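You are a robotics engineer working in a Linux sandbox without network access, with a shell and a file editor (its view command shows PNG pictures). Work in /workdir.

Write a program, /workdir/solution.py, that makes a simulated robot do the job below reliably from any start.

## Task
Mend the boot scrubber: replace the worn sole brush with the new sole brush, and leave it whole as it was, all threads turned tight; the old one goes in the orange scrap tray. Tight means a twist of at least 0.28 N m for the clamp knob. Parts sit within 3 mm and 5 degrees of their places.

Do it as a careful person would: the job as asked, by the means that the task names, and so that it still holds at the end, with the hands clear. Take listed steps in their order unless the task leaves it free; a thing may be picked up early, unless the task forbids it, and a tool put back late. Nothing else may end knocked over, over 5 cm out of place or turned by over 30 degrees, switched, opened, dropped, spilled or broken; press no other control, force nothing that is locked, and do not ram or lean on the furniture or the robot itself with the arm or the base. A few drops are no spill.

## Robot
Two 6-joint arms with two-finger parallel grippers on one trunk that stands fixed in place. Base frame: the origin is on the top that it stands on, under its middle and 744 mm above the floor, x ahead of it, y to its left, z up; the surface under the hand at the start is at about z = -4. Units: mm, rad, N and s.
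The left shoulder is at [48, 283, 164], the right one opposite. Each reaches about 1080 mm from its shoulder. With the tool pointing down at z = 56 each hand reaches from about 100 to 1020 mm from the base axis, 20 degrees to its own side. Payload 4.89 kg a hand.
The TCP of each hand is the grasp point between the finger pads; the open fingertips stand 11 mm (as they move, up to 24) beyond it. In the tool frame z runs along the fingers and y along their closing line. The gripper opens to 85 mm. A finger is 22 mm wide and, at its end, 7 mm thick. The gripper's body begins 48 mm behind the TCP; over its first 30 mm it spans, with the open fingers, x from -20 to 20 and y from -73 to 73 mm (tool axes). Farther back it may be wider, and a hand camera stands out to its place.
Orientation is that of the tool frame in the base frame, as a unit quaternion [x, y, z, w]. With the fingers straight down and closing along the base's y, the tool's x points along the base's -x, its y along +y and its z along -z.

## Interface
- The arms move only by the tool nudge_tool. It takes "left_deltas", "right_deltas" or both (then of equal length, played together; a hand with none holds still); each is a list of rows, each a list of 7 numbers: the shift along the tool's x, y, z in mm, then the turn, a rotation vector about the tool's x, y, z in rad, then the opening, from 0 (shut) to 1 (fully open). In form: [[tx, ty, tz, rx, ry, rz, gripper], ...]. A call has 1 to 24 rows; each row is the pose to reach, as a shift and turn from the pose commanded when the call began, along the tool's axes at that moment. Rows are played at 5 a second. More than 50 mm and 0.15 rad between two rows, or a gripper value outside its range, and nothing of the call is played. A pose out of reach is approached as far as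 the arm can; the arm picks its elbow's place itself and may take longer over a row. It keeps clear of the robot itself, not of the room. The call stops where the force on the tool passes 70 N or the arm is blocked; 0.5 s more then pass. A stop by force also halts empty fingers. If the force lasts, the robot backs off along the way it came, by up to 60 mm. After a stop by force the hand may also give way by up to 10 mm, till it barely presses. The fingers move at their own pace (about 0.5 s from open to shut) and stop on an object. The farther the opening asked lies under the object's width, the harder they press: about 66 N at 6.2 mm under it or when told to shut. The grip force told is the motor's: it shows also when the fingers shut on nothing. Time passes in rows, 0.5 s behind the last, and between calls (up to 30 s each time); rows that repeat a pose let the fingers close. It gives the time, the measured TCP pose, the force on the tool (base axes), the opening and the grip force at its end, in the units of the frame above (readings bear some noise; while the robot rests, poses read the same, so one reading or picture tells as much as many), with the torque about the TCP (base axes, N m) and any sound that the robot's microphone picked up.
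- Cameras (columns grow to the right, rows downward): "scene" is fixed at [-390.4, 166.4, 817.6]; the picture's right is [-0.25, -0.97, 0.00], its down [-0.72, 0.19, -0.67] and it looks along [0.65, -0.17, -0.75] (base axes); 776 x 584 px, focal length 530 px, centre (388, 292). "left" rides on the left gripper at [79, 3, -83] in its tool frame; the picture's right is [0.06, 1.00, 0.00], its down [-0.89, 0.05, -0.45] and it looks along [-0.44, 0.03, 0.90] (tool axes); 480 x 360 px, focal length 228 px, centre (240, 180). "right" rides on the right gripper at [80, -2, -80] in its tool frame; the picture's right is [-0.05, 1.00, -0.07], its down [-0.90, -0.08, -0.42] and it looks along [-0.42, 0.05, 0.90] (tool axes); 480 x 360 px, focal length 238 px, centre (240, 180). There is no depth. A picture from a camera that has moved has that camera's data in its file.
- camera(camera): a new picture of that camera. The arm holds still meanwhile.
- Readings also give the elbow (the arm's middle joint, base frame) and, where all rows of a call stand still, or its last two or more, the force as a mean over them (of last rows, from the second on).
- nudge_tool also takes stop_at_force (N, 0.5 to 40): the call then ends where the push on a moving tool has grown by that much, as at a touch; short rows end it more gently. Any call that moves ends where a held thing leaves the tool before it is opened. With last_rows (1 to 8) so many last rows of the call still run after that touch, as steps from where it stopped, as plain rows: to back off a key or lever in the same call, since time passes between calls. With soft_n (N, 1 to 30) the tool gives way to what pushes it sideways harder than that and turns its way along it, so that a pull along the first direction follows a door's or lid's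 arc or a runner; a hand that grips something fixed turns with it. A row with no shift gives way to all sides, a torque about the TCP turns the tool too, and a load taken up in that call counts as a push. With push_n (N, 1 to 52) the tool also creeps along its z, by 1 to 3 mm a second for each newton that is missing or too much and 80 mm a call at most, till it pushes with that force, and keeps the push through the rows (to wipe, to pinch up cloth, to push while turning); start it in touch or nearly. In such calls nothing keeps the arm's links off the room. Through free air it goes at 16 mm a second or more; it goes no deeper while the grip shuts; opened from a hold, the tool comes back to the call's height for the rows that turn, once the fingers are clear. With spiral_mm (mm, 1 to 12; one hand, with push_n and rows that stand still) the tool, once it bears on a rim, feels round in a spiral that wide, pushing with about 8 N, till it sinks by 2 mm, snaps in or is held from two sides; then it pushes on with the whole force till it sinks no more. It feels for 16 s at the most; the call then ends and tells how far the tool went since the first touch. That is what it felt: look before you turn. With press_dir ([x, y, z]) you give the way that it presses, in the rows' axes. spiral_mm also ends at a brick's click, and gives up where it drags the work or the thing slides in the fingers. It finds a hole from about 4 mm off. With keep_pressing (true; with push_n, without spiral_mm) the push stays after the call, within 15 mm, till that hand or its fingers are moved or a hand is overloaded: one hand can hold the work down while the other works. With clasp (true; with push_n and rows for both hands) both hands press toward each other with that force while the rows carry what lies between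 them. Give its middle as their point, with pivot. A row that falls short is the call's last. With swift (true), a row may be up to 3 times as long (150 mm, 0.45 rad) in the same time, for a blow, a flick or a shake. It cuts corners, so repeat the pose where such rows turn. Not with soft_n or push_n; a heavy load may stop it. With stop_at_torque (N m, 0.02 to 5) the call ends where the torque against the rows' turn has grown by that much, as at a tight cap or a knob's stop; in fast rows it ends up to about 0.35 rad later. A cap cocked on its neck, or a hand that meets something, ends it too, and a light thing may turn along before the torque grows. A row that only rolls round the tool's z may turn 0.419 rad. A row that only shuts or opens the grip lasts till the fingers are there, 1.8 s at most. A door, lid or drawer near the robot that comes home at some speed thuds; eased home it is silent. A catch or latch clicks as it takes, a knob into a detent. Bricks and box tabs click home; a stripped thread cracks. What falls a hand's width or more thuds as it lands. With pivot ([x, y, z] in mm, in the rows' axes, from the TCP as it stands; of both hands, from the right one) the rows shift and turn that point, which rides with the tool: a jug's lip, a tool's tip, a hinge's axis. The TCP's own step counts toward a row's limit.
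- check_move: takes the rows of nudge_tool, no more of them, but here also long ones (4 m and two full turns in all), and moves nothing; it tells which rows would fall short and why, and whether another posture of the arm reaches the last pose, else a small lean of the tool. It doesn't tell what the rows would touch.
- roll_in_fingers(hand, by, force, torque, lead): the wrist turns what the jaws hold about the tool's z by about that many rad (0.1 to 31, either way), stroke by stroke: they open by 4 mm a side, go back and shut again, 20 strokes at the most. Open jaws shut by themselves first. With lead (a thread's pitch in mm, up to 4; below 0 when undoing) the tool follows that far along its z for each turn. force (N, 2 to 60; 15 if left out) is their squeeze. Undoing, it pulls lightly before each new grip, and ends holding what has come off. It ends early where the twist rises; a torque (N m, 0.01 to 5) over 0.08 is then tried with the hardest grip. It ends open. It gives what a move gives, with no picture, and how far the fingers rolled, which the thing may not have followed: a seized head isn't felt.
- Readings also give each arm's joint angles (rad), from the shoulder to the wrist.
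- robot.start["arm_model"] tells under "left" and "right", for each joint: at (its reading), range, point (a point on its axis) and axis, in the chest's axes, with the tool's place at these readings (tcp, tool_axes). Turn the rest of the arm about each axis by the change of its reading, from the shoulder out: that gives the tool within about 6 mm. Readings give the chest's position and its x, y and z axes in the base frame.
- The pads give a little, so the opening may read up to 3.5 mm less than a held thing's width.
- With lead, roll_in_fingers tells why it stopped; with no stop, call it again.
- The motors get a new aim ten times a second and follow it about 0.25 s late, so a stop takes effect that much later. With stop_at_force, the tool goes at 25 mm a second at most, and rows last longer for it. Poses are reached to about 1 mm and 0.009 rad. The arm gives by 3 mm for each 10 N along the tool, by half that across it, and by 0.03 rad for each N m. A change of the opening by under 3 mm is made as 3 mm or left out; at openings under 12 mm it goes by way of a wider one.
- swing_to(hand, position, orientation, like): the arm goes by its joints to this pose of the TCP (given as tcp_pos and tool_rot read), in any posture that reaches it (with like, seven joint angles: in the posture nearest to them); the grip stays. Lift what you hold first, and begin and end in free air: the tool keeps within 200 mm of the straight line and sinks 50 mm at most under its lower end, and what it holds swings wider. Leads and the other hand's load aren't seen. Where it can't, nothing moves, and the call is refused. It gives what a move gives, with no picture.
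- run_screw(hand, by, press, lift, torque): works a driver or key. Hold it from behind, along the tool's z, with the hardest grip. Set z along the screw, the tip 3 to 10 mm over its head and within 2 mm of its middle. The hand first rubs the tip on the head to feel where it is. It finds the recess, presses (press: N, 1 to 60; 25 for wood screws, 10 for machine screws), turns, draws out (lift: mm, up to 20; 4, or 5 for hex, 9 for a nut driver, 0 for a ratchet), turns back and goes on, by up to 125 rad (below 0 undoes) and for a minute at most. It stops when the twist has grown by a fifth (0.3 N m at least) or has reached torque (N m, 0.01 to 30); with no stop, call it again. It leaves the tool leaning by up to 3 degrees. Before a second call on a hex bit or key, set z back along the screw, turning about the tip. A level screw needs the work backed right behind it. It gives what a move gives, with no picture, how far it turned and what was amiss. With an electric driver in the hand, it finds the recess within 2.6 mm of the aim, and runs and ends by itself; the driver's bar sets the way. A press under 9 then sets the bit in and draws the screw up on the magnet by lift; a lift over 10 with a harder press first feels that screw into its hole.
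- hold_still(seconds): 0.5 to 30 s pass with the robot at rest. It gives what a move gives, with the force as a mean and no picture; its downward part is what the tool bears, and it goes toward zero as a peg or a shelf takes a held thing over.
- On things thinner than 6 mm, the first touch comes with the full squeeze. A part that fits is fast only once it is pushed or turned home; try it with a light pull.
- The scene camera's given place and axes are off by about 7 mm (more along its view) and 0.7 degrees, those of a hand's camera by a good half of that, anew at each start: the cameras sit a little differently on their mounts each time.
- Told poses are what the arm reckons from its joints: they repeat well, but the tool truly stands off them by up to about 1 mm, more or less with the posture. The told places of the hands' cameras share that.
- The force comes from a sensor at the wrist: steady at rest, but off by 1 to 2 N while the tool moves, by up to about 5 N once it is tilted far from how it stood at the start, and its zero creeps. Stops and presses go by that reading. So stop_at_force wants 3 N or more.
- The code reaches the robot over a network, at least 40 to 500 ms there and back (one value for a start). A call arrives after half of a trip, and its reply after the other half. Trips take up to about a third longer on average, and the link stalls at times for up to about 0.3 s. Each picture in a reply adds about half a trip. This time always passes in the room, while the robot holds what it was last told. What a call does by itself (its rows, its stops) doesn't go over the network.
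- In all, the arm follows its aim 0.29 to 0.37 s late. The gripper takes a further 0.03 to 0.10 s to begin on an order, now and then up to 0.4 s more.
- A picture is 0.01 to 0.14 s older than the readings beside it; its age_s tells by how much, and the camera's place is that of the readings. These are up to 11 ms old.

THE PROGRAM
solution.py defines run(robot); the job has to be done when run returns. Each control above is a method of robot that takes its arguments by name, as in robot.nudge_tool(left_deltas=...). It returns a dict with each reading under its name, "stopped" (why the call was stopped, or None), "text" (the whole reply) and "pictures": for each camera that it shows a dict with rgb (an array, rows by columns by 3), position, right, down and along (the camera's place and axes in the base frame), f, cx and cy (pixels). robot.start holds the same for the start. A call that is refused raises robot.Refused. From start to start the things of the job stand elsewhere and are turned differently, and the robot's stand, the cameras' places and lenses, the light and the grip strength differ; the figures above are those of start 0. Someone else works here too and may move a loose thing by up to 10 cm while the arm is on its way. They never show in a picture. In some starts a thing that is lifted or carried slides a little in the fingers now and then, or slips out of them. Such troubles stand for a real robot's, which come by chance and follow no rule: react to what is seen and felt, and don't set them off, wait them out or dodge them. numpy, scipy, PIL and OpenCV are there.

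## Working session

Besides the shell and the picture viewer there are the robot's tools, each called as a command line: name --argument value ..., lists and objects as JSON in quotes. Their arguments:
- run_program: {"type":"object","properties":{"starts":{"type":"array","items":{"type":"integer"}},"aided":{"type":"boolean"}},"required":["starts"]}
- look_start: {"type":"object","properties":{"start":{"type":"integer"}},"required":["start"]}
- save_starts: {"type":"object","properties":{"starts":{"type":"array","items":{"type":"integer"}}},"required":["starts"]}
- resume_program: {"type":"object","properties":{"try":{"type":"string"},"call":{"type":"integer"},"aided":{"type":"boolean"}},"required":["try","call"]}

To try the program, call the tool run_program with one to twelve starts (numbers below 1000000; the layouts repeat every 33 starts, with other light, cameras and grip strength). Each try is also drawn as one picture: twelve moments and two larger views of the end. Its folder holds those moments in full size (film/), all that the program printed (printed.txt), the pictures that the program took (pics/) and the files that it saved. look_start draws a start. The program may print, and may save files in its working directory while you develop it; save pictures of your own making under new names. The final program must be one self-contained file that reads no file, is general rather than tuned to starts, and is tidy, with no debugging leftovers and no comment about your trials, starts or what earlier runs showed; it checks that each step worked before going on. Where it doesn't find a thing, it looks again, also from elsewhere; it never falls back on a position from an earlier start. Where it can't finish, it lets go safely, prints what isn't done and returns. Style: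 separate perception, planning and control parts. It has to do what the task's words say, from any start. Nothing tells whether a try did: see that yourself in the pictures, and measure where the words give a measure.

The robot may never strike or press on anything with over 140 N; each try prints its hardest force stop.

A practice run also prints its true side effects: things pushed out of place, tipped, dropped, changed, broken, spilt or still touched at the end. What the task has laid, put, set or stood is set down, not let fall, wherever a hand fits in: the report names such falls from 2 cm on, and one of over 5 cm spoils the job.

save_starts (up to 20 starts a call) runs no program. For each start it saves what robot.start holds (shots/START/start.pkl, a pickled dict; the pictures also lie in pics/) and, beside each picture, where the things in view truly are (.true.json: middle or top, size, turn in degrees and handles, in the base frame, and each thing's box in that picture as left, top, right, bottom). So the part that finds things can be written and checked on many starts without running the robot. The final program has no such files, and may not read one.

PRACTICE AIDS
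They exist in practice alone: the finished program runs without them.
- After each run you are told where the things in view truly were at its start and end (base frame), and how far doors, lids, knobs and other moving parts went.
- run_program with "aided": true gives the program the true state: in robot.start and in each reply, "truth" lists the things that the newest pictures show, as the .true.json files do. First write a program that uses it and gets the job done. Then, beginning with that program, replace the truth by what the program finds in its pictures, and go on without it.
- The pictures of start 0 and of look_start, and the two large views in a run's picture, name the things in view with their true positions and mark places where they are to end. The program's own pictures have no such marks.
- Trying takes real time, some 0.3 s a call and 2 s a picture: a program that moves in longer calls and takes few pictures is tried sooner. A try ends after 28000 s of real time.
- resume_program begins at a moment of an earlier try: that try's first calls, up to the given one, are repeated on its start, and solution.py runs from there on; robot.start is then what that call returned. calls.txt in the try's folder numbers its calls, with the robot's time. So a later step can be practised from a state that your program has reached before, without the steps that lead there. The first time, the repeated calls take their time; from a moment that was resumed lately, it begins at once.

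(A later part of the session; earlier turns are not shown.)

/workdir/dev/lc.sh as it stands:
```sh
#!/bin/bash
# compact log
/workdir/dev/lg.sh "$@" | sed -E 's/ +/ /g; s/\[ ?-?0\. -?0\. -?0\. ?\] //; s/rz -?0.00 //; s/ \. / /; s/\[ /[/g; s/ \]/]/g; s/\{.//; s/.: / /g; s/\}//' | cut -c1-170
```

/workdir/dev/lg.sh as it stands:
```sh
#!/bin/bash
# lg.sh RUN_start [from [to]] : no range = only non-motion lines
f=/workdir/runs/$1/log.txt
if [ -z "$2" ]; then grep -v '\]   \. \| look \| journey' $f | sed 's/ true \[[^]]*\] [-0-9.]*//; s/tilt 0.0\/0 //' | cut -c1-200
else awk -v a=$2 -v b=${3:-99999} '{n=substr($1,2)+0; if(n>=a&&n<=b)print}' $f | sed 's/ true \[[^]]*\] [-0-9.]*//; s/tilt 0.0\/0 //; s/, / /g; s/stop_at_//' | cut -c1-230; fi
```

run_program --starts '[1012,1013,1014,1015,1016,1017,1018,1019,1020,1021,1022,1023]'

```text
start 1012: the program ran to its end; ended at 909 s after 362 calls; force stops 0; side effects: none; picture: runs/040_start1012/film.png
truly, at the start (base frame, mm): scrubber base middle [229.0, -109.0, 60.0], turned -91.0 degrees; new sole brush middle [244.0, -347.0, 18.0], turned 173.0 degrees; scraper frame middle [229.0, -109.0, 41.0], turned -91.0 degrees; side brush middle [230.0, -27.0, 65.0], turned -91.0 degrees; side brush middle [228.0, -191.0, 65.0], turned 89.0 degrees; clamp knob middle [230.0, -10.0, 115.0], turned -118.0 degrees; clamp knob middle [228.0, -208.0, 114.0], turned -91.0 degrees; worn sole brush middle [229.0, -109.0, 30.0], turned -91.0 degrees; orange scrap tray top [157.0, 242.0, 3.0], turned -84.0 degrees; scrubber leaflet middle [465.0, 13.0, 133.0], turned -95.0 degrees
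truly, at the end (base frame, mm): scrubber base middle [221.0, -117.0, 60.0], turned -91.0 degrees; new sole brush middle [221.0, -118.0, 30.0], turned 89.0 degrees; scraper frame middle [222.0, -117.0, 40.0], turned -91.0 degrees; side brush middle [221.0, -35.0, 65.0], turned -90.0 degrees; side brush middle [219.0, -199.0, 65.0], turned 90.0 degrees; clamp knob middle [222.0, -18.0, 114.0], turned 165.0 degrees; clamp knob middle [220.0, -217.0, 114.0], turned 147.0 degrees; worn sole brush middle [159.0, 244.0, 22.0], turned -174.0 degrees; orange scrap tray top [157.0, 242.0, 3.0], turned -84.0 degrees
[178] Trying again: the new brush did not go into its place.
[316] A clamp knob is tightened to 0.58 N m.
[355] A clamp knob is tightened to 0.60 N m.

start 1013: the program ran to its end; ended at 928 s after 383 calls; force stops 0; side effects: none; picture: runs/040_start1013/film.png
truly, at the start (base frame, mm): scrubber base middle [213.0, -28.0, 56.0], turned -63.0 degrees; new sole brush middle [258.0, -285.0, 16.0], turned 20.0 degrees; scraper frame middle [213.0, -28.0, 37.0], turned -63.0 degrees; side brush middle [177.0, 44.0, 61.0], turned -63.0 degrees; side brush middle [249.0, -100.0, 61.0], turned 117.0 degrees; clamp knob middle [169.0, 58.0, 112.0], turned 54.0 degrees; clamp knob middle [257.0, -115.0, 111.0], turned 80.0 degrees; worn sole brush middle [213.0, -28.0, 27.0], turned -63.0 degrees; orange scrap tray top [369.0, 260.0, 1.0], turned -66.0 degrees; scrubber leaflet middle [491.0, -112.0, 122.0], turned -81.0 degrees; scrap tray middle [369.0, 260.0, 15.0], turned -66.0 degrees
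truly, at the end (base frame, mm): scrubber base middle [212.0, -28.0, 56.0], turned -63.0 degrees; new sole brush middle [212.0, -28.0, 27.0], turned -64.0 degrees; scraper frame middle [213.0, -28.0, 37.0], turned -64.0 degrees; side brush middle [176.0, 43.0, 61.0], turned -64.0 degrees; side brush middle [247.0, -100.0, 61.0], turned 117.0 degrees; clamp knob middle [169.0, 58.0, 109.0], turned -85.0 degrees; clamp knob middle [256.0, -115.0, 109.0], turned -81.0 degrees; worn sole brush middle [371.0, 263.0, 20.0], turned -156.0 degrees; orange scrap tray top [369.0, 260.0, 1.0], turned -66.0 degrees; scrap tray middle [369.0, 260.0, 15.0], turned -66.0 degrees; scrubber leaflet middle [491.0, -112.0, 122.0], turned -81.0 degrees
[314] A clamp knob is tightened to 0.63 N m.
[376] A clamp knob is tightened to 0.63 N m.

start 1014: the program ran to its end; ended at 868 s after 345 calls; force stops 0; side effects: none; picture: runs/040_start1014/film.png
truly, at the start (base frame, mm): scrubber base middle [222.0, -14.0, 54.0], turned -95.0 degrees; new sole brush middle [408.0, -16.0, 12.0], turned -101.0 degrees; scraper frame middle [222.0, -14.0, 35.0], turned -95.0 degrees; side brush middle [229.0, 69.0, 60.0], turned -95.0 degrees; side brush middle [216.0, -97.0, 60.0], turned 85.0 degrees; clamp knob middle [230.0, 86.0, 111.0], turned 162.0 degrees; clamp knob middle [214.0, -114.0, 110.0], turned 101.0 degrees; worn sole brush middle [222.0, -14.0, 24.0], turned -95.0 degrees; orange scrap tray top [326.0, 245.0, -3.0], turned -82.0 degrees; scrubber leaflet middle [592.0, -47.0, 119.0], turned -96.0 degrees; scrap tray middle [326.0, 245.0, 11.0], turned -82.0 degrees
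truly, at the end (base frame, mm): scrubber base middle [222.0, -14.0, 54.0], turned -95.0 degrees; new sole brush middle [222.0, -15.0, 24.0], turned 85.0 degrees; scraper frame middle [221.0, -14.0, 35.0], turned -95.0 degrees; side brush middle [230.0, 69.0, 59.0], turned -94.0 degrees; side brush middle [214.0, -97.0, 59.0], turned 85.0 degrees; clamp knob middle [230.0, 86.0, 109.0], turned 21.0 degrees; clamp knob middle [213.0, -114.0, 109.0], turned -102.0 degrees; worn sole brush middle [327.0, 247.0, 16.0], turned 8.0 degrees; orange scrap tray top [326.0, 245.0, -3.0], turned -82.0 degrees
[295] A clamp knob is tightened to 0.59 N m.
[338] A clamp knob is tightened to 0.66 N m.

start 1015: the program ran to its end; ended at 1031 s after 385 calls; force stops 0; side effects: none; picture: runs/040_start1015/film.png
truly, at the start (base frame, mm): scrubber base middle [210.0, -1.0, 59.0], turned -54.0 degrees; new sole brush middle [276.0, -326.0, 18.0], turned 165.0 degrees; scraper frame middle [210.0, -1.0, 40.0], turned -54.0 degrees; side brush middle [161.0, 65.0, 64.0], turned -54.0 degrees; side brush middle [258.0, -66.0, 64.0], turned 126.0 degrees; clamp knob middle [152.0, 79.0, 113.0], turned -54.0 degrees; clamp knob middle [268.0, -80.0, 113.0], turned -54.0 degrees; worn sole brush middle [210.0, -1.0, 29.0], turned -54.0 degrees; orange scrap tray top [48.0, 191.0, 3.0], turned -60.0 degrees; scrubber leaflet middle [453.0, -19.0, 122.0], turned -56.0 degrees
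truly, at the end (base frame, mm): scrubber base middle [209.0, -1.0, 59.0], turned -54.0 degrees; new sole brush middle [209.0, -1.0, 29.0], turned 126.0 degrees; scraper frame middle [209.0, 0.0, 40.0], turned -54.0 degrees; side brush middle [162.0, 64.0, 64.0], turned -54.0 degrees; side brush middle [256.0, -67.0, 64.0], turned 126.0 degrees; clamp knob middle [151.0, 78.0, 113.0], turned 16.0 degrees; clamp knob middle [267.0, -80.0, 113.0], turned 24.0 degrees; worn sole brush middle [49.0, 193.0, 22.0], turned -150.0 degrees; orange scrap tray top [48.0, 191.0, 3.0], turned -60.0 degrees; scrubber leaflet middle [453.0, -19.0, 122.0], turned -56.0 degrees
[97] Trying again: the side brush slipped out of the fingers.
[193] Trying again: the new brush has been moved.
[234] Trying again: the frame slipped out of the fingers.
[341] A clamp knob is tightened to 0.58 N m.
[378] A clamp knob is tightened to 0.57 N m.

start 1016: the program ran to its end; ended at 824 s after 336 calls; force stops 0; side effects: none; picture: runs/040_start1016/film.png
truly, at the start (base frame, mm): scrubber base middle [310.0, -64.0, 63.0], turned -132.0 degrees; new sole brush middle [232.0, -326.0, 19.0], turned -164.0 degrees; scraper frame middle [310.0, -64.0, 43.0], turned -132.0 degrees; side brush middle [368.0, 1.0, 69.0], turned -132.0 degrees; side brush middle [252.0, -129.0, 69.0], turned 48.0 degrees; clamp knob middle [380.0, 14.0, 123.0], turned 48.0 degrees; clamp knob middle [239.0, -143.0, 122.0], turned -121.0 degrees; worn sole brush middle [310.0, -64.0, 32.0], turned -132.0 degrees; scrubber leaflet middle [560.0, -132.0, 142.0], turned -104.0 degrees; scrap tray middle [321.0, 220.0, 16.0], turned -77.0 degrees
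truly, at the end (base frame, mm): scrubber base middle [309.0, -64.0, 63.0], turned -132.0 degrees; new sole brush middle [310.0, -63.0, 32.0], turned 48.0 degrees; scraper frame middle [309.0, -64.0, 43.0], turned -132.0 degrees; side brush middle [367.0, 1.0, 69.0], turned -132.0 degrees; side brush middle [251.0, -129.0, 69.0], turned 48.0 degrees; clamp knob middle [239.0, -142.0, 121.0], turned 155.0 degrees; worn sole brush middle [319.0, 221.0, 23.0], turned -166.0 degrees; orange scrap tray top [321.0, 220.0, 3.0], turned -77.0 degrees; scrap tray middle [321.0, 220.0, 16.0], turned -77.0 degrees; scrubber leaflet middle [560.0, -132.0, 142.0], turned -104.0 degrees
[292] A clamp knob is tightened to 0.60 N m.
[329] A clamp knob is tightened to 0.60 N m.

start 1017: the program ran to its end; ended at 683 s after 317 calls; force stops 0; side effects: none; picture: runs/040_start1017/film.png
truly, at the start (base frame, mm): scrubber base middle [227.0, -49.0, 59.0], turned -85.0 degrees; new sole brush middle [446.0, -280.0, 17.0], turned -133.0 degrees; scraper frame middle [227.0, -49.0, 40.0], turned -85.0 degrees; side brush middle [220.0, 35.0, 65.0], turned -85.0 degrees; side brush middle [233.0, -132.0, 65.0], turned 95.0 degrees; clamp knob middle [219.0, 52.0, 117.0], turned 48.0 degrees; clamp knob middle [235.0, -150.0, 117.0], turned 145.0 degrees; worn sole brush middle [227.0, -49.0, 29.0], turned -85.0 degrees; scrubber leaflet middle [621.0, 18.0, 139.0], turned -82.0 degrees; scrap tray middle [239.0, 222.0, 15.0], turned -97.0 degrees
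truly, at the end (base frame, mm): scrubber base middle [226.0, -49.0, 59.0], turned -86.0 degrees; new sole brush middle [227.0, -50.0, 29.0], turned 95.0 degrees; scraper frame middle [226.0, -49.0, 40.0], turned -86.0 degrees; side brush middle [219.0, 34.0, 65.0], turned -86.0 degrees; side brush middle [233.0, -132.0, 65.0], turned 94.0 degrees; clamp knob middle [218.0, 52.0, 115.0], turned -23.0 degrees; clamp knob middle [234.0, -150.0, 115.0], turned 159.0 degrees; worn sole brush middle [238.0, 223.0, 21.0], turned -7.0 degrees; orange scrap tray top [239.0, 222.0, 2.0], turned -97.0 degrees; scrap tray middle [239.0, 222.0, 15.0], turned -97.0 degrees
[272] A clamp knob is tightened to 0.71 N m.
[310] A clamp knob is tightened to 0.57 N m.

start 1018: the program ran to its end; ended at 945 s after 376 calls; force stops 0; side effects: none; picture: runs/040_start1018/film.png
truly, at the start (base frame, mm): scrubber base middle [250.0, -76.0, 60.0], turned -91.0 degrees; new sole brush middle [422.0, -356.0, 17.0], turned 3.0 degrees; scraper frame middle [250.0, -76.0, 40.0], turned -91.0 degrees; side brush middle [251.0, 8.0, 65.0], turned -91.0 degrees; side brush middle [249.0, -160.0, 65.0], turned 89.0 degrees; clamp knob middle [252.0, 26.0, 117.0], turned 45.0 degrees; clamp knob middle [249.0, -178.0, 116.0], turned -91.0 degrees; worn sole brush middle [250.0, -76.0, 29.0], turned -91.0 degrees; orange scrap tray top [347.0, 168.0, 2.0], turned -93.0 degrees; scrubber leaflet middle [596.0, 30.0, 121.0], turned -98.0 degrees; scrap tray middle [347.0, 168.0, 16.0], turned -93.0 degrees
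truly, at the end (base frame, mm): scrubber base middle [249.0, -75.0, 60.0], turned -91.0 degrees; new sole brush middle [250.0, -75.0, 29.0], turned -91.0 degrees; scraper frame middle [250.0, -75.0, 40.0], turned -91.0 degrees; side brush middle [250.0, 9.0, 65.0], turned -91.0 degrees; side brush middle [249.0, -160.0, 65.0], turned 89.0 degrees; clamp knob middle [251.0, 26.0, 116.0], turned 84.0 degrees; clamp knob middle [248.0, -177.0, 116.0], turned -99.0 degrees; worn sole brush middle [347.0, 169.0, 22.0], turned -3.0 degrees; orange scrap tray top [347.0, 168.0, 2.0], turned -93.0 degrees; scrap tray middle [347.0, 168.0, 16.0], turned -93.0 degrees
[237] Trying again: the side brush did not go into its place.
[278] Trying again: the knob is not where it was.
[328] A clamp knob is tightened to 0.58 N m.
[369] A clamp knob is tightened to 0.62 N m.

start 1019: the program ran to its end; ended at 837 s after 362 calls; force stops 0; side effects: none; picture: runs/040_start1019/film.png
truly, at the start (base frame, mm): scrubber base middle [168.0, -7.0, 65.0], turned -87.0 degrees; new sole brush middle [333.0, -149.0, 18.0], turned 106.0 degrees; scraper frame middle [168.0, -7.0, 43.0], turned -87.0 degrees; side brush middle [163.0, 87.0, 71.0], turned -87.0 degrees; side brush middle [174.0, -101.0, 71.0], turned 93.0 degrees; clamp knob middle [162.0, 106.0, 127.0], turned -87.0 degrees; clamp knob middle [175.0, -120.0, 127.0], turned -87.0 degrees; worn sole brush middle [168.0, -7.0, 31.0], turned -87.0 degrees; orange scrap tray top [385.0, 249.0, 0.0], turned -60.0 degrees; scrubber leaflet middle [583.0, -35.0, 128.0], turned -74.0 degrees; scrap tray middle [385.0, 249.0, 14.0], turned -60.0 degrees
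truly, at the end (base frame, mm): scrubber base middle [168.0, -7.0, 65.0], turned -87.0 degrees; new sole brush middle [167.0, -6.0, 31.0], turned 94.0 degrees; scraper frame middle [168.0, -6.0, 43.0], turned -87.0 degrees; side brush middle [161.0, 87.0, 71.0], turned -86.0 degrees; side brush middle [173.0, -100.0, 71.0], turned 94.0 degrees; clamp knob middle [161.0, 107.0, 127.0], turned -160.0 degrees; clamp knob middle [174.0, -120.0, 127.0], turned -163.0 degrees; worn sole brush middle [387.0, 250.0, 22.0], turned -150.0 degrees; orange scrap tray top [385.0, 249.0, 0.0], turned -60.0 degrees; scrap tray middle [385.0, 249.0, 14.0], turned -60.0 degrees
[303] A clamp knob is tightened to 0.60 N m.
[355] A clamp knob is tightened to 0.74 N m.

start 1020: the program ran to its end; ended at 826 s after 337 calls; force stops 0; side effects: none; picture: runs/040_start1020/film.png
truly, at the start (base frame, mm): scrubber base middle [251.0, -14.0, 55.0], turned -79.0 degrees; new sole brush middle [405.0, -286.0, 10.0], turned -52.0 degrees; scraper frame middle [251.0, -14.0, 34.0], turned -79.0 degrees; side brush middle [234.0, 72.0, 60.0], turned -79.0 degrees; side brush middle [268.0, -100.0, 60.0], turned 101.0 degrees; clamp knob middle [230.0, 90.0, 114.0], turned 114.0 degrees; clamp knob middle [272.0, -118.0, 115.0], turned -179.0 degrees; worn sole brush middle [251.0, -14.0, 22.0], turned -79.0 degrees; scrubber leaflet middle [577.0, -11.0, 122.0], turned -77.0 degrees
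truly, at the end (base frame, mm): scrubber base middle [250.0, -14.0, 55.0], turned -79.0 degrees; new sole brush middle [250.0, -14.0, 22.0], turned -79.0 degrees; scraper frame middle [250.0, -15.0, 34.0], turned -79.0 degrees; side brush middle [232.0, 72.0, 60.0], turned -79.0 degrees; side brush middle [268.0, -101.0, 60.0], turned 102.0 degrees; clamp knob middle [229.0, 90.0, 113.0], turned -176.0 degrees; clamp knob middle [271.0, -118.0, 113.0], turned -105.0 degrees; worn sole brush middle [294.0, 222.0, 15.0], turned 2.0 degrees; orange scrap tray top [292.0, 221.0, -6.0], turned -88.0 degrees; scrap tray middle [292.0, 221.0, 8.0], turned -88.0 degrees
[286] A clamp knob is tightened to 0.67 N m.
[330] A clamp knob is tightened to 0.61 N m.

start 1021: the program ran to its end; ended at 1021 s after 347 calls; force stops 0; side effects: none; picture: runs/040_start1021/film.png
truly, at the start (base frame, mm): scrubber base middle [285.0, 20.0, 60.0], turned -88.0 degrees; new sole brush middle [223.0, -311.0, 16.0], turned 84.0 degrees; scraper frame middle [285.0, 20.0, 39.0], turned -88.0 degrees; side brush middle [281.0, 108.0, 66.0], turned -88.0 degrees; side brush middle [289.0, -68.0, 66.0], turned 92.0 degrees; clamp knob middle [280.0, 126.0, 119.0], turned 93.0 degrees; clamp knob middle [289.0, -86.0, 119.0], turned 138.0 degrees; worn sole brush middle [285.0, 20.0, 28.0], turned -88.0 degrees; orange scrap tray top [347.0, 276.0, 0.0], turned -102.0 degrees; scrubber leaflet middle [522.0, -59.0, 123.0], turned -94.0 degrees; scrap tray middle [347.0, 276.0, 13.0], turned -102.0 degrees
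truly, at the end (base frame, mm): scrubber base middle [284.0, 20.0, 60.0], turned -88.0 degrees; new sole brush middle [284.0, 21.0, 28.0], turned -88.0 degrees; scraper frame middle [285.0, 20.0, 39.0], turned -88.0 degrees; side brush middle [280.0, 108.0, 66.0], turned -87.0 degrees; side brush middle [288.0, -67.0, 66.0], turned 92.0 degrees; clamp knob middle [280.0, 126.0, 118.0], turned -24.0 degrees; clamp knob middle [289.0, -87.0, 118.0], turned 2.0 degrees; worn sole brush middle [351.0, 276.0, 20.0], turned -12.0 degrees; orange scrap tray top [347.0, 276.0, 0.0], turned -102.0 degrees; scrap tray middle [347.0, 276.0, 13.0], turned -102.0 degrees
[295] A clamp knob is tightened to 0.61 N m.
[340] A clamp knob is tightened to 0.75 N m.

start 1022: the program ran to its end; ended at 948 s after 357 calls; force stops 0; side effects: none; picture: runs/040_start1022/film.png
truly, at the start (base frame, mm): scrubber base middle [269.0, -69.0, 61.0], turned -81.0 degrees; new sole brush middle [247.0, -307.0, 18.0], turned 6.0 degrees; scraper frame middle [269.0, -69.0, 41.0], turned -81.0 degrees; side brush middle [256.0, 14.0, 67.0], turned -81.0 degrees; side brush middle [281.0, -153.0, 67.0], turned 99.0 degrees; clamp knob middle [253.0, 32.0, 120.0], turned 9.0 degrees; clamp knob middle [284.0, -170.0, 119.0], turned -176.0 degrees; worn sole brush middle [269.0, -69.0, 30.0], turned -81.0 degrees; orange scrap tray top [450.0, 224.0, 3.0], turned -112.0 degrees; scrubber leaflet middle [554.0, -164.0, 137.0], turned -99.0 degrees; scrap tray middle [450.0, 224.0, 18.0], turned -112.0 degrees
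truly, at the end (base frame, mm): scrubber base middle [268.0, -70.0, 61.0], turned -81.0 degrees; new sole brush middle [268.0, -70.0, 30.0], turned -82.0 degrees; scraper frame middle [268.0, -70.0, 41.0], turned -82.0 degrees; side brush middle [256.0, 15.0, 67.0], turned -81.0 degrees; side brush middle [281.0, -154.0, 67.0], turned 99.0 degrees; clamp knob middle [252.0, 31.0, 117.0], turned 17.0 degrees; clamp knob middle [283.0, -171.0, 117.0], turned -169.0 degrees; worn sole brush middle [451.0, 226.0, 23.0], turned -21.0 degrees; orange scrap tray top [450.0, 224.0, 3.0], turned -112.0 degrees; scrubber leaflet middle [554.0, -164.0, 137.0], turned -99.0 degrees; scrap tray middle [450.0, 224.0, 18.0], turned -112.0 degrees
[212] Trying again: the fingers met something on their way to the side brush.
[304] A clamp knob is tightened to 0.58 N m.
[350] A clamp knob is tightened to 0.58 N m.

start 1023: the program ran to its end; ended at 876 s after 367 calls; force stops 0; side effects: none; picture: runs/040_start1023/film.png
truly, at the start (base frame, mm): scrubber base middle [255.0, 18.0, 63.0], turned -58.0 degrees; new sole brush middle [147.0, -257.0, 17.0], turned 77.0 degrees; scraper frame middle [255.0, 18.0, 42.0], turned -58.0 degrees; side brush middle [207.0, 97.0, 70.0], turned -58.0 degrees; side brush middle [304.0, -61.0, 70.0], turned 122.0 degrees; clamp knob middle [197.0, 113.0, 127.0], turned -128.0 degrees; clamp knob middle [314.0, -77.0, 125.0], turned -58.0 degrees; worn sole brush middle [255.0, 18.0, 30.0], turned -58.0 degrees; orange scrap tray top [3.0, 194.0, 0.0], turned -61.0 degrees; scrubber leaflet middle [476.0, 67.0, 123.0], turned -58.0 degrees
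truly, at the end (base frame, mm): scrubber base middle [255.0, 18.0, 63.0], turned -58.0 degrees; new sole brush middle [255.0, 18.0, 30.0], turned -58.0 degrees; scraper frame middle [255.0, 19.0, 42.0], turned -58.0 degrees; side brush middle [206.0, 95.0, 70.0], turned -58.0 degrees; side brush middle [302.0, -61.0, 70.0], turned 122.0 degrees; clamp knob middle [196.0, 113.0, 125.0], turned -1.0 degrees; clamp knob middle [313.0, -77.0, 125.0], turned -62.0 degrees; worn sole brush middle [3.0, 193.0, 21.0], turned -151.0 degrees; orange scrap tray top [3.0, 194.0, 0.0], turned -61.0 degrees
[183] Trying again: the new brush cannot be put down with this grip.
[319] A clamp knob is tightened to 0.62 N m.
[360] A clamp knob is tightened to 0.60 N m.
```

```bash
cd /workdir; cat /tmp/fr_z.txt; grep -c ^OK /tmp/falls[34]_z.txt; cat src/f_skills.py; dev/lc.sh 040_start1012 150 205 | grep -v journey
```

```text
/tmp/falls3_z.txt:70
/tmp/falls4_z.txt:70
LEAD = 1.25 / (2 * np.pi)
THREAD_ANGLE = 8 * 2 * np.pi
BITE, TIGHT = 0.15, 0.28


def squeeze(arm, grip):
    """Shut the fingers and check that they hold what was meant."""
    arm.set_opening(0.0)
    if not grip.fits(arm.width):
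        arm.set_opening(grip.opening)
        raise Trouble("the fingers did not close on the part")


def lower_onto(arm, height, force, slack):
    """Lower the tool to a height, slowly at the end and at most by the slack beyond; tell whether it met something."""
    above = arm.aim[2, 3] - height
    if above > 10 and arm.feel(8 - above, force + 2):
        return True
    return arm.feel(height - slack - arm.aim[2, 3], force, stride=2.0)


def insert(arm, height):
    """Lower the held part into its seat, feeling round for the way in where it bears on a rim or a stud."""
    handling = HANDLING[arm.part.kind]
    rim, force = height + handling.depth * arm.part.scale, handling.weight + 5
    for attempt in range(4):
        touched = attempt == 0 and lower_onto(arm, rim, force, 5) or lower_onto(arm, height, force, 8)
        level = arm.tool[2, 3]
        if touched and level < height + handling.slack:
            return
        if not touched or attempt == 3:
            break
        arm.play([arm.aim] * 2, push_n=force + 2, spiral_mm=6, press_dir=(arm.aim[:3, :3].T @ -Z).tolist())
        if arm.tool[2, 3] > level - 2:
            break
    raise Trouble(f"the {arm.part.kind} did not go into its place")


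class KnobTurner:
    """Turns a knob on its stud in strokes, and keeps the hand centred on it by the force that it feels.

    The grip is kept gentle, since a hard one shakes the scrubber so that it creeps along with the knob.
    """
    PULL, GENTLE_GRIP, FULL_SQUEEZE, OVERLOAD = 3.0, 23.0, 6.0, 3.0

    def __init__(self, arm, grip, yaws, free_force):
        self.arm, self.grip, self.yaws, self.free_force = arm, grip, yaws, free_force
        self.gentle, self.turned = grip.width - 4.5, 0.0
        self.height, self.lowest = arm.aim[2, 3], -np.inf

    @property
    def yaw(self):
        return np.mean(self.yaws) + wrapped(yaw_of(self.arm.aim) + np.pi - np.mean(self.yaws))

    def regrip(self, yaw, squeeze=0.0):
        """Let go, roll to the yaw, take hold again (by the squeeze more than gently) and give way to any side force."""
        arm = self.arm
        back = [shifted(tool, (self.height - tool[2, 3]) * Z) for tool in [arm.aim] + arm.rolled(yaw - self.yaw)]
        reply = arm.play(back + back[-1:] * 4, [self.grip.release] * (len(back) + 1) + [self.gentle - squeeze] * 3)
        if not self.grip.fits(arm.width):
            raise Trouble("the knob is not between the fingers")
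        if not squeeze:
            self.gentle += np.clip((arm.reading("grip_force") - self.GENTLE_GRIP) / 25, -1.5, 1.5)
        push = (reply[f"{arm.side}_mean force"] - self.free_force) * (1, 1, 0)
        if np.linalg.norm(push) > 3.5:
            arm.play([shifted(arm.aim, np.clip(0.12 * push, -1.5, 1.5))])

    def stroke(self, tools, limit=OVERLOAD):
        """Turn the knob and follow its thread; tell whether a growing twist or a lost hold ended that early."""
        before = self.yaw
        stopped = bool(self.arm.play(tools, stop_at_torque=limit)["stopped"])
        self.height = max(self.height + LEAD * (self.yaw - before), self.lowest)
        self.turned += abs(self.yaw - before) + 0.2 * stopped
        return stopped

    def undo(self):
        """Break the knob loose, and turn it anticlockwise till it follows a light pull."""
        arm, (low, high) = self.arm, self.yaws
        while self.turned < 2 * THREAD_ANGLE:
            first = self.turned < 0.4
            angle, stride = (0.5, 0.25) if first else (high - low, Arm.ROLL)
            self.regrip(low, self.FULL_SQUEEZE * (first or self.turned > THREAD_ANGLE))
            tools = arm.rolled(angle, LEAD * angle + self.PULL / 2, stride)
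            if self.stroke(tools + [shifted(tools[-1], self.PULL / 2 * Z)] * 3):
                continue
            if self.free_force[2] - arm.reading("mean force")[2] < 3 and arm.reading("grip_force") > 10:
                if not arm.feel(4, 4, stride=2.0):
                    return
        raise Trouble("a knob does not come off its stud")

    def run_down(self, height):
        """Take the knob at this height, turn it clockwise till it bites, and tighten it; return the twist."""
        arm, (low, high) = self.arm, self.yaws
        self.height, self.lowest = height, height - THREAD_LENGTH
        while self.turned < 1.5 * THREAD_ANGLE:
            self.regrip(high)
            twist = self.stroke(arm.rolled(low - high, LEAD * (low - high), 0.3), BITE) and self.tighten()
            if twist > BITE:
                if self.turned < 0.3 * THREAD_ANGLE:
                    raise Trouble("a knob came tight before it was down")
                if twist > TIGHT:
                    return twist
                break
        raise Trouble("a knob does not come tight")

    def tighten(self):
        """Turn in small steps till the twist is well over tight, and return it; grip harder if the pads slip."""
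        arm, (low, high) = self.arm, self.yaws
        torques, squeeze = np.zeros((2, 3)), 0.0
        for steps in (12, 6, 6, 6):
            holding = False
            for _ in range(steps):
                if not holding or self.yaw - low < 0.1:
                    self.regrip(min(high, self.yaw + 1.6), squeeze)
                holding = not self.stroke(arm.rolled(-0.07))
                torques = np.vstack([torques, arm.reading("torque")])
                if np.median(torques[-3:, 2]) > 2 * TIGHT:
                    return np.median(torques[-3:, 2])
            if np.median(torques[-5:, 2]) < BITE / 2:
                break
            shaking = np.median(np.linalg.norm(torques[-5:, :2], axis=1)) > 0.7
            squeeze += -0.7 if shaking else self.FULL_SQUEEZE / 3
        return np.median(torques[-5:, 2])


[150 385s] l 20 [509. -255.1 0.] rz -2.50 g 43 -> [-139.9 646.6 395.6] F [0.0 1.4 -0.5] T [-0.17 0.03 0.01] w 43.5 0.0 
[151 389s] r 14 [-336.9 67.5 -78.4] rz 1.41 g 0 -> [162.6 242.6 128.7] F [1.4 -1.2 -2.1] T [0.16 0.21 -0.03] w 49.1 73.5 
[152 389s] look right
[152 389s] held worn brush at [157.4 242. 117.8] yaw -174.0 tilt 0.2
[152 389s] track True tray at [158.9 243.7 17.5] yaw -83.5 tilt 0.0 sup 0.75 89
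[153 391s] r 2 [-15.4 1.7 53.2] rz -0.01 g 0 -> [164.8 244.5 73.2] F [0.5 0.5 -2.3] T [-0.08 0.09 0.03] w 49.1 73.2 
[154 392s] r 1 [0.7 -0.2 0.1] rz 0.01 g 0 -> [163.5 244.5 72.7] F [0.8 -0.3 -1.7] T [0.05 0.12 0.01] w 49.1 74.1 
[155 393s] r 1 [-0.4 -0.3 -0.7] g 0 -> [164.4 244.6 73.4] F [0.6 0.0 -2.2] T [0.0 0.12 0.01] w 49.1 73.4 
[156 396s] r 8 [-9.2 0. 35.8] g 0 force 7.5 -> [164.4 244.2 36.8] F [0.0 -0.5 -1.2] T [0.07 -0.01 0.0] w 49.1 73.5 
[157 398s] r 9 [-4.5 0. 17.4] g 0 force 5.5 -> [164.3 244.2 28.6] F [1.0 -0.2 -0.6] T [0.08 0.22 -0.01] w 49.1 74.0 stopped 7 (right) F changed by as much as was asked; t
[158 399s] r 2 g 56 -> [164.1 244.1 28.6] F [1.02 -0.46 -1.26] T [0.06 0.19 0.0] w 55.9 0.0 
[159 401s] r 4 [25. 0. -96.8] g 56 -> [164.0 244.0 128.8] F [0.7 -0.1 -1.1] T [0.0 0.12 -0.01] w 55.9 0.0 
[160 401s] look right
[160 401s] track True worn brush at [160. 243.9 17.4] yaw -173.1 tilt 0.0 sup 0.95 69
[160 401s] PLAN new brush ('right' array([25.2 0. 25.5]) 'cost 100' 'to' array([229.4 -108.5 10.1])) 18.0s
[161 424s] r 17 [-38.7 -602.5 -5.7] rz 0.22 g 85 -> [270.1 -350.1 125.3] F [0.3 0.1 -1.5] T [-0.02 0.08 0.02] w 85.2 0.1 
[162 424s] look right
[162 424s] track True new brush at [245.6 -346.2 16.7] yaw -6.5 tilt 0.0 sup 0.98 105
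[163 426s] r 3 [-15.6 1.1 62.4] g 62 -> [269.9 -349.4 61.2] F [0.8 -0.6 -0.9] T [0.08 0.13 0.02] w 62.1 0.0 
[164 427s] r 1 [-0.7 0.4 0.] g 62 -> [271.1 -349.3 61.1] F [0.9 -1.2 -1.4] T [0.16 0.16 0.0] w 62.1 0.0 
[165 430s] r 8 [-9.1 0. 35.5] g 62 force 7 -> [270.8 -348.8 24.6] F [1.0 -0.4 -1.1] T [0.05 0.17 0.02] w 62.1 0.2 
[166 430s] look right
[166 430s] track True new brush at [245.2 -346.5 16.7] yaw -6.6 tilt 0.0 sup 0.77 148
[167 432s] r 2 g 0 -> [270.9 -348.8 24.8] F [0.48 -0.7 -0.83] T [0.1 0.06 0.01] w 49.1 72.8 
[168 434s] r 4 [24.7 0. -96.9] g 0 -> [270.6 -348.9 124.3] F [1.1 -0.6 -3.6] T [0.1 0.21 -0.01] w 49.1 72.9 
[169 434s] look right
[169 434s] held new brush at [245.6 -346. 116.6] yaw -6.6 tilt 0.3
[170 439s] r 16 [66.4 209.3 5.3] rz 1.42 g 0 -> [229.4 -133.6 135.7] F [0.6 0.4 -1.3] T [-0.02 0.09 0.06] w 49.1 73.6 
[171 439s] look right
[171 439s] held new brush at [229.6 -108.4 128.2] yaw -90.4 tilt 0.1
[171 439s] assembly None base at [229.6 -109.3 59.] yaw -90.2 tilt 0.0 len 274.1 sup 0.48 162
[171 439s] track True base at [229.6 -109.3 59.] yaw -90.2 tilt 0.0 sup 0.48 162
[172 441s] r 3 [-19.8 0.2 73.7] g 0 -> [228.7 -134.1 59.7] F [0.2 -0.4 -2.5] T [0.12 0.02 0.05] w 49.1 73.7 
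[173 442s] r 1 [-0.5 0.8 0.2] rz 0.01 g 0 -> [230.2 -135.0 59.6] F [0.4 -0.1 -2.0] T [0.06 0.04 0.06] w 49.1 73.2 
[174 444s] r 1 [0.4 -0.7 0.4] g 0 -> [230.0 -134.6 58.8] F [0.3 -0.8 -2.2] T [0.17 0.02 0.05] w 49.1 73.3 
[175 446s] r 8 [-3.7 0. 14.5] g 0 force 7.5 -> [230.0 -135.1 51.6] F [-0.4 -0.4 -1.0] T [0.03 0.01 0.01] w 49.1 73.2 stopped 7 (right) F changed by as much as was asked; 
[176 453s] r 2 g 0 push_n 9.5 'spiral_mm 6 -> [227.6 -129.1 42.5] F [-0.01 0.44 5.14] T [0.12 0.16 0.1] w 49.1 73.4 stopped 2 (right hand it sank and bears again or is he
[177 454s] r 8 [-4.4 0.6 14.2] g 0 force 7.5 -> [227.8 -129.0 42.3] F [1.0 0.0 -2.5] T [0.14 0.12 0.07] w 49.1 73.1 stopped 4 (right) F changed by as much as was asked; t
[178 471s] r 2 g 0 push_n 9.5 'spiral_mm 6 -> [221.2 -131.5 40.5] F [1.23 -0.5 5.1] T [0.24 -0.16 -0.54] w 49.1 74.3 the right tool went since the first touc [-6.9 -2.3 -
[178 471s] PRINT Trying agai the new brush did not go into its place.
[179 476s] r 21 [29.8 -3.5 -96.8] g 0 force 30 -> [222.2 -132.3 138.9] F [1.1 0.5 -3.3] T [0.04 0.15 0.07] w 49.1 73.9 
[180 479s] r 8 [11.4 -1.3 -36.9] g 0 force 30 -> [222.1 -132.4 177.2] F [1.2 -0.6 -3.4] T [0.2 0.16 0.07] w 49.1 73.4 
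[181 484s] l 20 [253.5 -511.2 -1.9] rz 2.49 g 43 -> [354.0 360.7 400.1] F [0.3 1.0 -0.1] T [-0.14 0.06 0.01] w 43.5 0.1 
[182 487s] r 12 [205.2 -65.2 124.3] rz -1.50 g 0 -> [146.8 98.1 121.8] F [1.3 -1.0 -2.9] T [0.13 0.2 -0.03] w 49.1 73.6 
[183 487s] look right
[183 487s] held new brush at [121.6 97.7 114.3] yaw 0.9 tilt 0.4 SLID [-3.9 -0.2 -2.2] new brush at [125.9 97.6 115.5] yaw 1.1 tilt 3.3 sup 0.74 122
[184 489s] r 2 [-12. 1.8 51.2] rz 0.02 g 0 -> [145.6 100.3 69.7] F [0.9 0.6 -2.3] T [-0.07 0.12 0.04] w 49.1 73.1 
[185 491s] r 8 [-7.3 -0. 36.3] g 0 force 7.5 -> [145.7 100.0 32.3] F [0.1 -0.1 -1.8] T [0.01 -0.01 0.03] w 49.1 73.3 
[186 493s] r 9 [-3.5 -0. 17.6] g 0 force 5.5 -> [145.5 99.6 23.7] F [0.7 0.3 -0.7] T [-0.05 0.06 0.03] w 49.1 73.5 stopped 7 (right) F changed by as much as was asked; th
[187 495s] r 2 g 56 -> [145.5 99.6 23.6] F [0.69 -0.41 -0.91] T [0.08 0.13 0.0] w 55.9 0.1 
[188 497s] r 4 [20.5 -0.8 -97.9] g 56 -> [145.5 99.2 124.2] F [0.9 -0.2 -2.3] T [0.02 0.18 0.01] w 55.9 0.1 
[189 497s] look right
[189 497s] track True new brush at [120.8 99.2 16.7] yaw 0.1 tilt 0.0 sup 0.98 105
[190 502s] r 16 [-148. -462.3 -309.5] rz -0.98 g 56 -> [350.0 -362.3 399.0] F [0.2 -0.2 -1.3] T [0.04 0.04 0.02] w 55.9 0.2 
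[191 505s] l 11 [-64.3 -351.7 186.9] rz -0.48 g 85 -> [96.1 113.5 212.6] F [1.4 0.5 0.7] T [-0.02 0.2 -0.02] w 85.2 0.1 
[192 505s] look left
[193 508s] l 11 [-133.9 341.1 -168.8] rz 0.48 g 85 -> [353.6 360.8 399.6] F [0.9 -0.2 -0.1] T [0.04 0.13 0.0] w 85.2 0.1 
[194 512s] r 14 [-231.5 432.5 186.9] rz -0.61 g 85 -> [120.7 71.1 212.9] F [0.6 -0.2 -1.3] T [0.09 0.07 0.04] w 85.2 0.2 
[195 512s] look right
[196 516s] r 14 [405.7 -219.8 -250.4] rz 0.61 g 85 -> [350.1 -362.0 399.3] F [1.2 -0.2 -0.9] T [0.03 0.18 0.03] w 85.2 0.0 
[197 519s] l 10 [-66.2 -322.9 186.9] rz 0.61 g 85 -> [120.6 128.2 212.6] F [0.8 0.2 0.2] T [0.01 0.12 0.0] w 85.2 0.1 
[198 519s] look left
[198 519s] identify True 3 new brush at [120.5 99.8 16.7] yaw 0.2 tilt 0.0 sup 0.99 189 3.3s
[198 519s] PLAN new brush ('left' array([5.2 0. 25.5]) 'cost 0' 'to' array([229.6 -109.3 10.1])) 0.5s
[199 527s] l 15 [-13.3 4.9 91.8] rz -1.61 g 85 -> [124.6 100.8 124.4] F [0.1 0.4 0.1] T [-0.07 0.02 0.05] w 85.2 0.0 
[200 527s] look left
[200 527s] track True new brush at [120.9 99.2 16.7] yaw 0.0 tilt 0.0 sup 1.00 102
[201 529s] l 3 [-17.2 -1.8 61.] g 62 -> [126.9 99.7 60.5] F [-0.6 1.1 0.0] T [-0.17 -0.08 0.08] w 62.4 0.0 
[202 530s] l 1 [0.9 -0.5 -0.3] g 62 -> [125.9 98.7 60.5] F [-0.3 1.0 -0.5] T [-0.15 -0.01 0.07] w 62.4 0.1 
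[203 531s] l 1 [-0. 0.5 -0.5] rz -0.01 g 62 -> [125.9 99.3 61.5] F [-0.1 0.8 -1.2] T [-0.13 0.04 0.06] w 62.4 0.0 
[204 534s] l 8 [-9.1 0. 35.5] g 62 force 7 -> [126.1 99.3 24.8] F [-0.7 0.5 -0.2] T [-0.07 -0.08 0.05] w 62.4 0.1 
[205 534s] look left
[205 534s] track True new brush at [121.3 99.1 16.7] yaw -0.1 tilt 0.0 sup 0.83 140
```

```bash
cd /workdir; cat dev/ins.py | head -20; for r in runs/037_* runs/040_*; do n=$(basename $r); dev/lc.sh $n 0 999 | grep -E "spiral|held .* SLID" | sed "s/^/${n#*start} /" | cut -c1-175; done
```

```text
"""Per insertion: kind, errors before it, spirals used."""
import re,sys,collections
S=collections.defaultdict(list)
for r in sys.argv[1:]:
    L=open(r+'/log.txt').read().split('\n')
    for i,l in enumerate(L):
        if 'track True base' in l or 'track False base' in l:
            h=next(x for x in L[i::-1] if '] held' in x); kind=re.search(r'held (.*?) (err|at)',h)[1]
            seq=[]
            for x in L[i+1:]:
                if '] look' in x or 'PRINT' in x: break
                if 'spiral' in x: seq.append(re.search(r'first touch: (\[.*?\])',x)[1] if 'first touch' in x else '?')
            fail='did not go' in x
            S[kind].append((len(seq),fail))
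            if seq and kind!='knob': print(r[5:],l.split()[0],kind,'FAIL'*fail,'SLID'*('SLID' in h),' '.join(seq))
for k,v in S.items(): print(k,len(v),collections.Counter(v))
1000 [109 307s] held side brush at [99.8 -174.5 154.1] yaw -0.0 tilt 0.3 SLID [-1.2 0.2 4.8] side brush at [100. -175.7 149.2] yaw -0.3 tilt 0.6 sup 0.92 73
1000 [217 515s] l 2 g 0 push_n 9.5 'spiral_mm 6 -> [307.1 -172.8 26.4] F [0.5 -1.65 5.6] T [0.06 0.12 -0.01] w 49.1 67.8 stopped in row 2 (left hand it sank and bea the left t
1000 [279 642s] r 2 g 0 push_n 12.5 'spiral_mm 6 -> [300.3 -251.6 105.1] F [0.64 -0.68 4.54] T [0.1 0.13 0.0] w 36.0 69.2 stopped in row 2 (right hand it sank and be the right
1000 [301 677s] l 2 g 0 push_n 7.5 'spiral_mm 6 -> [318.7 -52.9 131.3] F [0.03 1.95 6.51] T [0.1 0.15 0.0] w 36.8 68.4 stopped in row 2 (left hand it sank and bea the left too
1001 [184 501s] r 2 g 0 push_n 9.5 'spiral_mm 6 -> [279.3 -71.8 35.9] F [-1.13 -0.9 6.21] T [0.18 0.15 0.05] w 56.4 76.1 stopped in row 2 (right hand it sank and be the right 
1002 [230 581s] r 2 g 0 push_n 12.5 'spiral_mm 6 -> [193.0 -7.6 112.7] F [0.84 1.04 3.44] T [-0.13 -0.08 -0.02] w 36.8 34.8 stopped in row 2 (right hand it sank and be the rig
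1003 [208 490s] held frame at [286.7 -128.1 175.6] yaw -107.8 tilt 0.4 SLID [0.3 0.3 5.3] frame at [287.1 -127.9 170.4] yaw -107.5 tilt 1.5 sup 0.95 243
1004 [101 304s] held side brush at [300.5 -599.1 163.4] yaw 90.0 tilt 0.2 SLID [-0.7 0.1 6.8] side brush at [301.2 -599. 156.5] yaw 89.8 tilt 0.4 sup 0.87 112
1004 [141 375s] held frame at [259.1 -173.4 174.1] yaw -96.3 tilt 0.2 SLID [-2.4 0.4 1.] frame at [259.2 -175.8 173.1] yaw -96.8 tilt 14.0 sup 0.90 239
1004 [205 504s] held new brush at [260.2 -168.4 129.8] yaw -96.5 tilt 0.0 SLID [-1.5 0.7 7.] new brush at [260.8 -168.2 122.7] yaw -96.4 tilt 1.1 sup 0.90 125
1005 [147 348s] held worn brush at [252.6 283.2 118.3] yaw 38.2 tilt 0.2 SLID [-2.1 -0.2 5.] worn brush at [253.3 283.5 112.9] yaw 38.4 tilt 0.1 sup 0.80 57
1005 [232 511s] l 2 g 0 push_n 12.5 'spiral_mm 6 -> [242.7 115.1 115.7] F [3.36 0.67 4.62] T [0.16 0.22 0.0] w 37.5 33.8 stopped in row 2 (left hand it sank and bea the left t
1007 [121 317s] held side brush at [353.3 73.2 188.] yaw -96.5 tilt 0.0 SLID [-1.1 0. 5.1] side brush at [354.4 73.1 182.9] yaw -96.3 tilt 0.4 sup 0.95 93
1007 [188 437s] r 2 g 0 push_n 9.5 'spiral_mm 6 -> [344.1 -13.6 34.5] F [1.47 1.25 5.16] T [-0.07 0.06 -0.21] w 49.6 69.9 stopped in row 2 (right hand it sank and be the right
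1007 [246 535s] held side brush at [334.7 -90.4 187.5] yaw 84.2 tilt 0.2 SLID [-0.3 -0.3 6.] side brush at [335. -90.7 181.6] yaw 84.2 tilt 0.2 sup 0.89 111
1008 [183 422s] r 2 g 0 push_n 9.5 'spiral_mm 6 -> [306.0 -48.9 36.2] F [-0.34 -0.08 5.39] T [0.16 0.04 -0.01] w 49.1 92.0 stopped in row 2 (right hand it sank and be the righ
1008 [185 429s] r 2 g 0 push_n 9.5 'spiral_mm 6 -> [305.6 -47.0 28.8] F [0.32 -1.26 5.39] T [0.17 0.04 0.04] w 49.1 91.1 stopped in row 2 (right hand it sank and be the right 
1008 [227 509s] r 2 g 0 push_n 12.5 'spiral_mm 6 -> [297.0 56.1 108.6] F [0.03 -1.54 4.35] T [0.13 0.0 -0.01] w 36.0 91.8 stopped in row 2 (right hand it sank and be the right
1009 [193 439s] l 2 g 0 push_n 9.5 'spiral_mm 6 -> [185.5 19.3 29.7] F [-0.83 0.18 5.67] T [0.14 0.01 -0.03] w 52.0 44.7 stopped in row 2 (left hand it sank and bea the left t
1010 [99 309s] held side brush at [242.8 -138.7 196.2] yaw 57.4 tilt 0.0 SLID [-1.9 -0.2 6.3] side brush at [244.3 -139.9 190.] yaw 57.4 tilt 0.8 sup 0.93 100
1010 [227 575s] held frame at [290.3 -64.6 179.1] yaw -122.5 tilt 0.2 SLID [0. -0.6 3.5] frame at [290.9 -64.9 175.6] yaw -122.7 tilt 1.1 sup 0.72 283
1010 [255 635s] l 2 g 0 push_n 12.5 'spiral_mm 6 -> [351.3 27.0 120.9] F [1.55 -0.42 3.25] T [0.11 -0.05 0.04] w 38.7 36.3 stopped in row 2 (left hand it sank and bea the left
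1011 [43 144s] held knob at [323.8 -450.1 52.4] yaw -120.3 tilt 0.5 SLID [-0. -0. -5.3] knob at [323.8 -450.1 57.7] yaw -120.3 tilt 0.5 sup 0.72 28
1012 [176 453s] r 2 g 0 push_n 9.5 'spiral_mm 6 -> [227.6 -129.1 42.5] F [-0.01 0.44 5.14] T [0.12 0.16 0.1] w 49.1 73.4 stopped 2 (right hand it sank and bears again or is he
1012 [178 471s] r 2 g 0 push_n 9.5 'spiral_mm 6 -> [221.2 -131.5 40.5] F [1.23 -0.5 5.1] T [0.24 -0.16 -0.54] w 49.1 74.3 the right tool went since the first touc [-6.9 -2.3 -
1012 [183 487s] held new brush at [121.6 97.7 114.3] yaw 0.9 tilt 0.4 SLID [-3.9 -0.2 -2.2] new brush at [125.9 97.6 115.5] yaw 1.1 tilt 3.3 sup 0.74 122
1012 [215 554s] l 2 g 0 push_n 9.5 'spiral_mm 6 -> [221.7 -124.0 36.3] F [0.54 0.76 5.6] T [0.02 0.03 0.06] w 49.1 73.1 stopped 2 (left hand it sank and bears again or is held
1012 [277 680s] r 2 g 0 push_n 12.5 'spiral_mm 6 -> [221.7 -217.2 112.5] F [0.34 -0.98 3.88] T [0.0 0.14 0.05] w 36.0 73.3 stopped 2 (right hand it sank and bears again or is 
1012 [297 712s] l 2 g 0 push_n 7.5 'spiral_mm 6 -> [222.9 -19.4 136.7] F [1.82 0.04 4.28] T [-0.21 0.13 0.01] w 35.5 74.0 stopped 2 (left hand it sank and bears again or is he
1012 [334 821s] r 2 g 0 push_n 7.5 'spiral_mm 6 -> [220.1 -214.8 136.5] F [-1.46 1.33 4.15] T [-0.07 0.72 0.03] w 36.7 73.7 stopped 2 (right hand it sank and bears again or is
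1013 [141 365s] held frame at [212.7 -29.3 173.7] yaw -63.1 tilt 0.1 SLID [-1.1 -0.7 5.8] frame at [212.8 -28. 167.9] yaw -63.5 tilt 0.5 sup 1.00 262
1013 [164 418s] held worn brush at [368.2 259. 116.1] yaw -155.6 tilt 0.0 SLID [-0.2 0.1 4.9] worn brush at [369.2 259.3 111.3] yaw -155.7 tilt 0.4 sup 0.83 56
1013 [190 472s] r 2 g 0 push_n 9.5 'spiral_mm 6 -> [214.7 -32.7 35.4] F [-0.37 -1.24 8.04] T [0.08 -0.12 -0.01] w 48.0 59.2 stopped 2 (right hand it sank and bears again or is
1013 [248 582s] held side brush at [249.5 -98.2 187.5] yaw 116.8 tilt 0.5 SLID [-1.6 -0.5 7.4] side brush at [251.2 -97.9 180.1] yaw 117.1 tilt 0.5 sup 0.93 102
1013 [272 629s] l 2 g 0 push_n 7.5 'spiral_mm 6 -> [169.6 59.6 136.3] F [-0.54 3.13 5.29] T [-0.01 -0.11 0.04] w 36.0 59.6 stopped 2 (left hand it sank and bears again or is h
1014 [105 301s] held side brush at [150.7 -225.2 156.9] yaw -90.1 tilt 0.5 SLID [-2. -0. 7.3] side brush at [148.7 -225.1 149.6] yaw -90.1 tilt 0.3 sup 0.96 98
1014 [189 471s] r 2 g 0 push_n 9.5 'spiral_mm 6 -> [222.7 -19.7 31.3] F [-0.58 -0.37 5.71] T [0.01 0.06 -0.09] w 49.5 95.7 the right tool went since the first touc [1.1 -0.3 -
1014 [314 766s] r 2 g 0 push_n 7.5 'spiral_mm 6 -> [213.6 -114.1 134.8] F [-1.09 -0.07 5.47] T [0.01 -0.02 0.02] w 37.2 95.9 stopped 2 (right hand it sank and bears again or i
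1015 [157 445s] held frame at [99.8 -174.8 150.8] yaw -29.7 tilt 0.1 SLID [-1.8 0.3 4.5] frame at [101.5 -175.4 146.3] yaw -29.7 tilt 0.7 sup 0.96 282
1017 [235 485s] r 2 g 0 push_n 12.5 'spiral_mm 6 -> [234.6 -148.6 113.4] F [0.16 -0.25 4.84] T [-0.03 0.0 0.0] w 36.4 71.9 stopped 2 (right hand it sank and bears again or is 
1018 [235 573s] r 2 g 0 push_n 12.5 'spiral_mm 6 -> [250.6 -176.5 132.7] F [0.13 -0.97 1.75] T [0.13 0.04 0.0] w 36.8 37.2 stopped 2 (right hand it sank and bears again or is 
1018 [237 580s] r 2 g 0 push_n 12.5 'spiral_mm 6 -> [249.6 -177.7 132.9] F [0.63 -1.13 6.12] T [0.13 0.06 0.02] w 36.8 37.6 stopped 2 (right hand it sank and bears again or is
1018 [348 854s] r 2 g 0 push_n 7.5 'spiral_mm 6 -> [249.4 -177.0 138.1] F [-0.48 -2.27 5.9] T [0.16 0.07 -0.01] w 37.6 37.3 stopped 2 (right hand it sank and bears again or is
1019 [183 454s] held new brush at [168. -7.7 130.1] yaw -86.4 tilt 0.0 SLID [-2. -0.3 8.] new brush at [168.3 -7.7 121.8] yaw -86.4 tilt 0.4 sup 0.94 116
1020 [308 725s] l 2 g 0 push_n 7.5 'spiral_mm 6 -> [271.7 -117.1 137.2] F [-0.18 2.0 5.62] T [-0.01 -0.02 0.0] w 38.5 53.1 stopped 2 (left hand it sank and bears again or is h
1021 [192 563s] r 2 g 0 push_n 9.5 'spiral_mm 6 -> [284.6 30.5 40.4] F [-1.0 -0.03 4.52] T [0.17 -0.03 0.0] w 52.5 60.3 stopped 2 (right hand it sank and bears again or is hel
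1021 [194 572s] r 2 g 0 push_n 9.5 'spiral_mm 6 -> [283.7 30.8 32.0] F [-0.96 -1.02 5.1] T [0.17 -0.01 0.08] w 52.5 60.2 stopped 2 (right hand it sank and bears again or is he
1022 [282 705s] l 2 g 0 push_n 7.5 'spiral_mm 6 -> [252.9 31.5 144.0] F [1.9 1.27 6.09] T [-0.03 0.01 0.01] w 38.1 45.8 stopped 2 (left hand it sank and bears again or is held
1023 [182 435s] held new brush at [147. -256.9 116.3] yaw 77.2 tilt 0.7 SLID [-2.9 -0.4 9.7] new brush at [147.5 -256.6 106.2] yaw 77.7 tilt 21.4 sup 0.84 127
1023 [187 448s] held new brush at [75.5 -175.2 116.] yaw 30.1 tilt 0.5 SLID [2.1 0.1 0.8] new brush at [73.6 -176.1 116.5] yaw 30.0 tilt 2.7 sup 0.87 129
1023 [280 635s] r 2 g 0 push_n 12.5 'spiral_mm 6 -> [312.2 -77.0 119.7] F [-0.46 0.97 2.14] T [-0.11 0.05 0.03] w 40.3 78.1 stopped 2 (right hand it sank and bears again or is
1023 [299 673s] r 2 g 0 push_n 7.5 'spiral_mm 6 -> [196.1 113.0 148.4] F [-2.34 1.15 5.89] T [-0.01 0.08 0.0] w 41.3 78.3 stopped 2 (right hand it sank and bears again or is h
```

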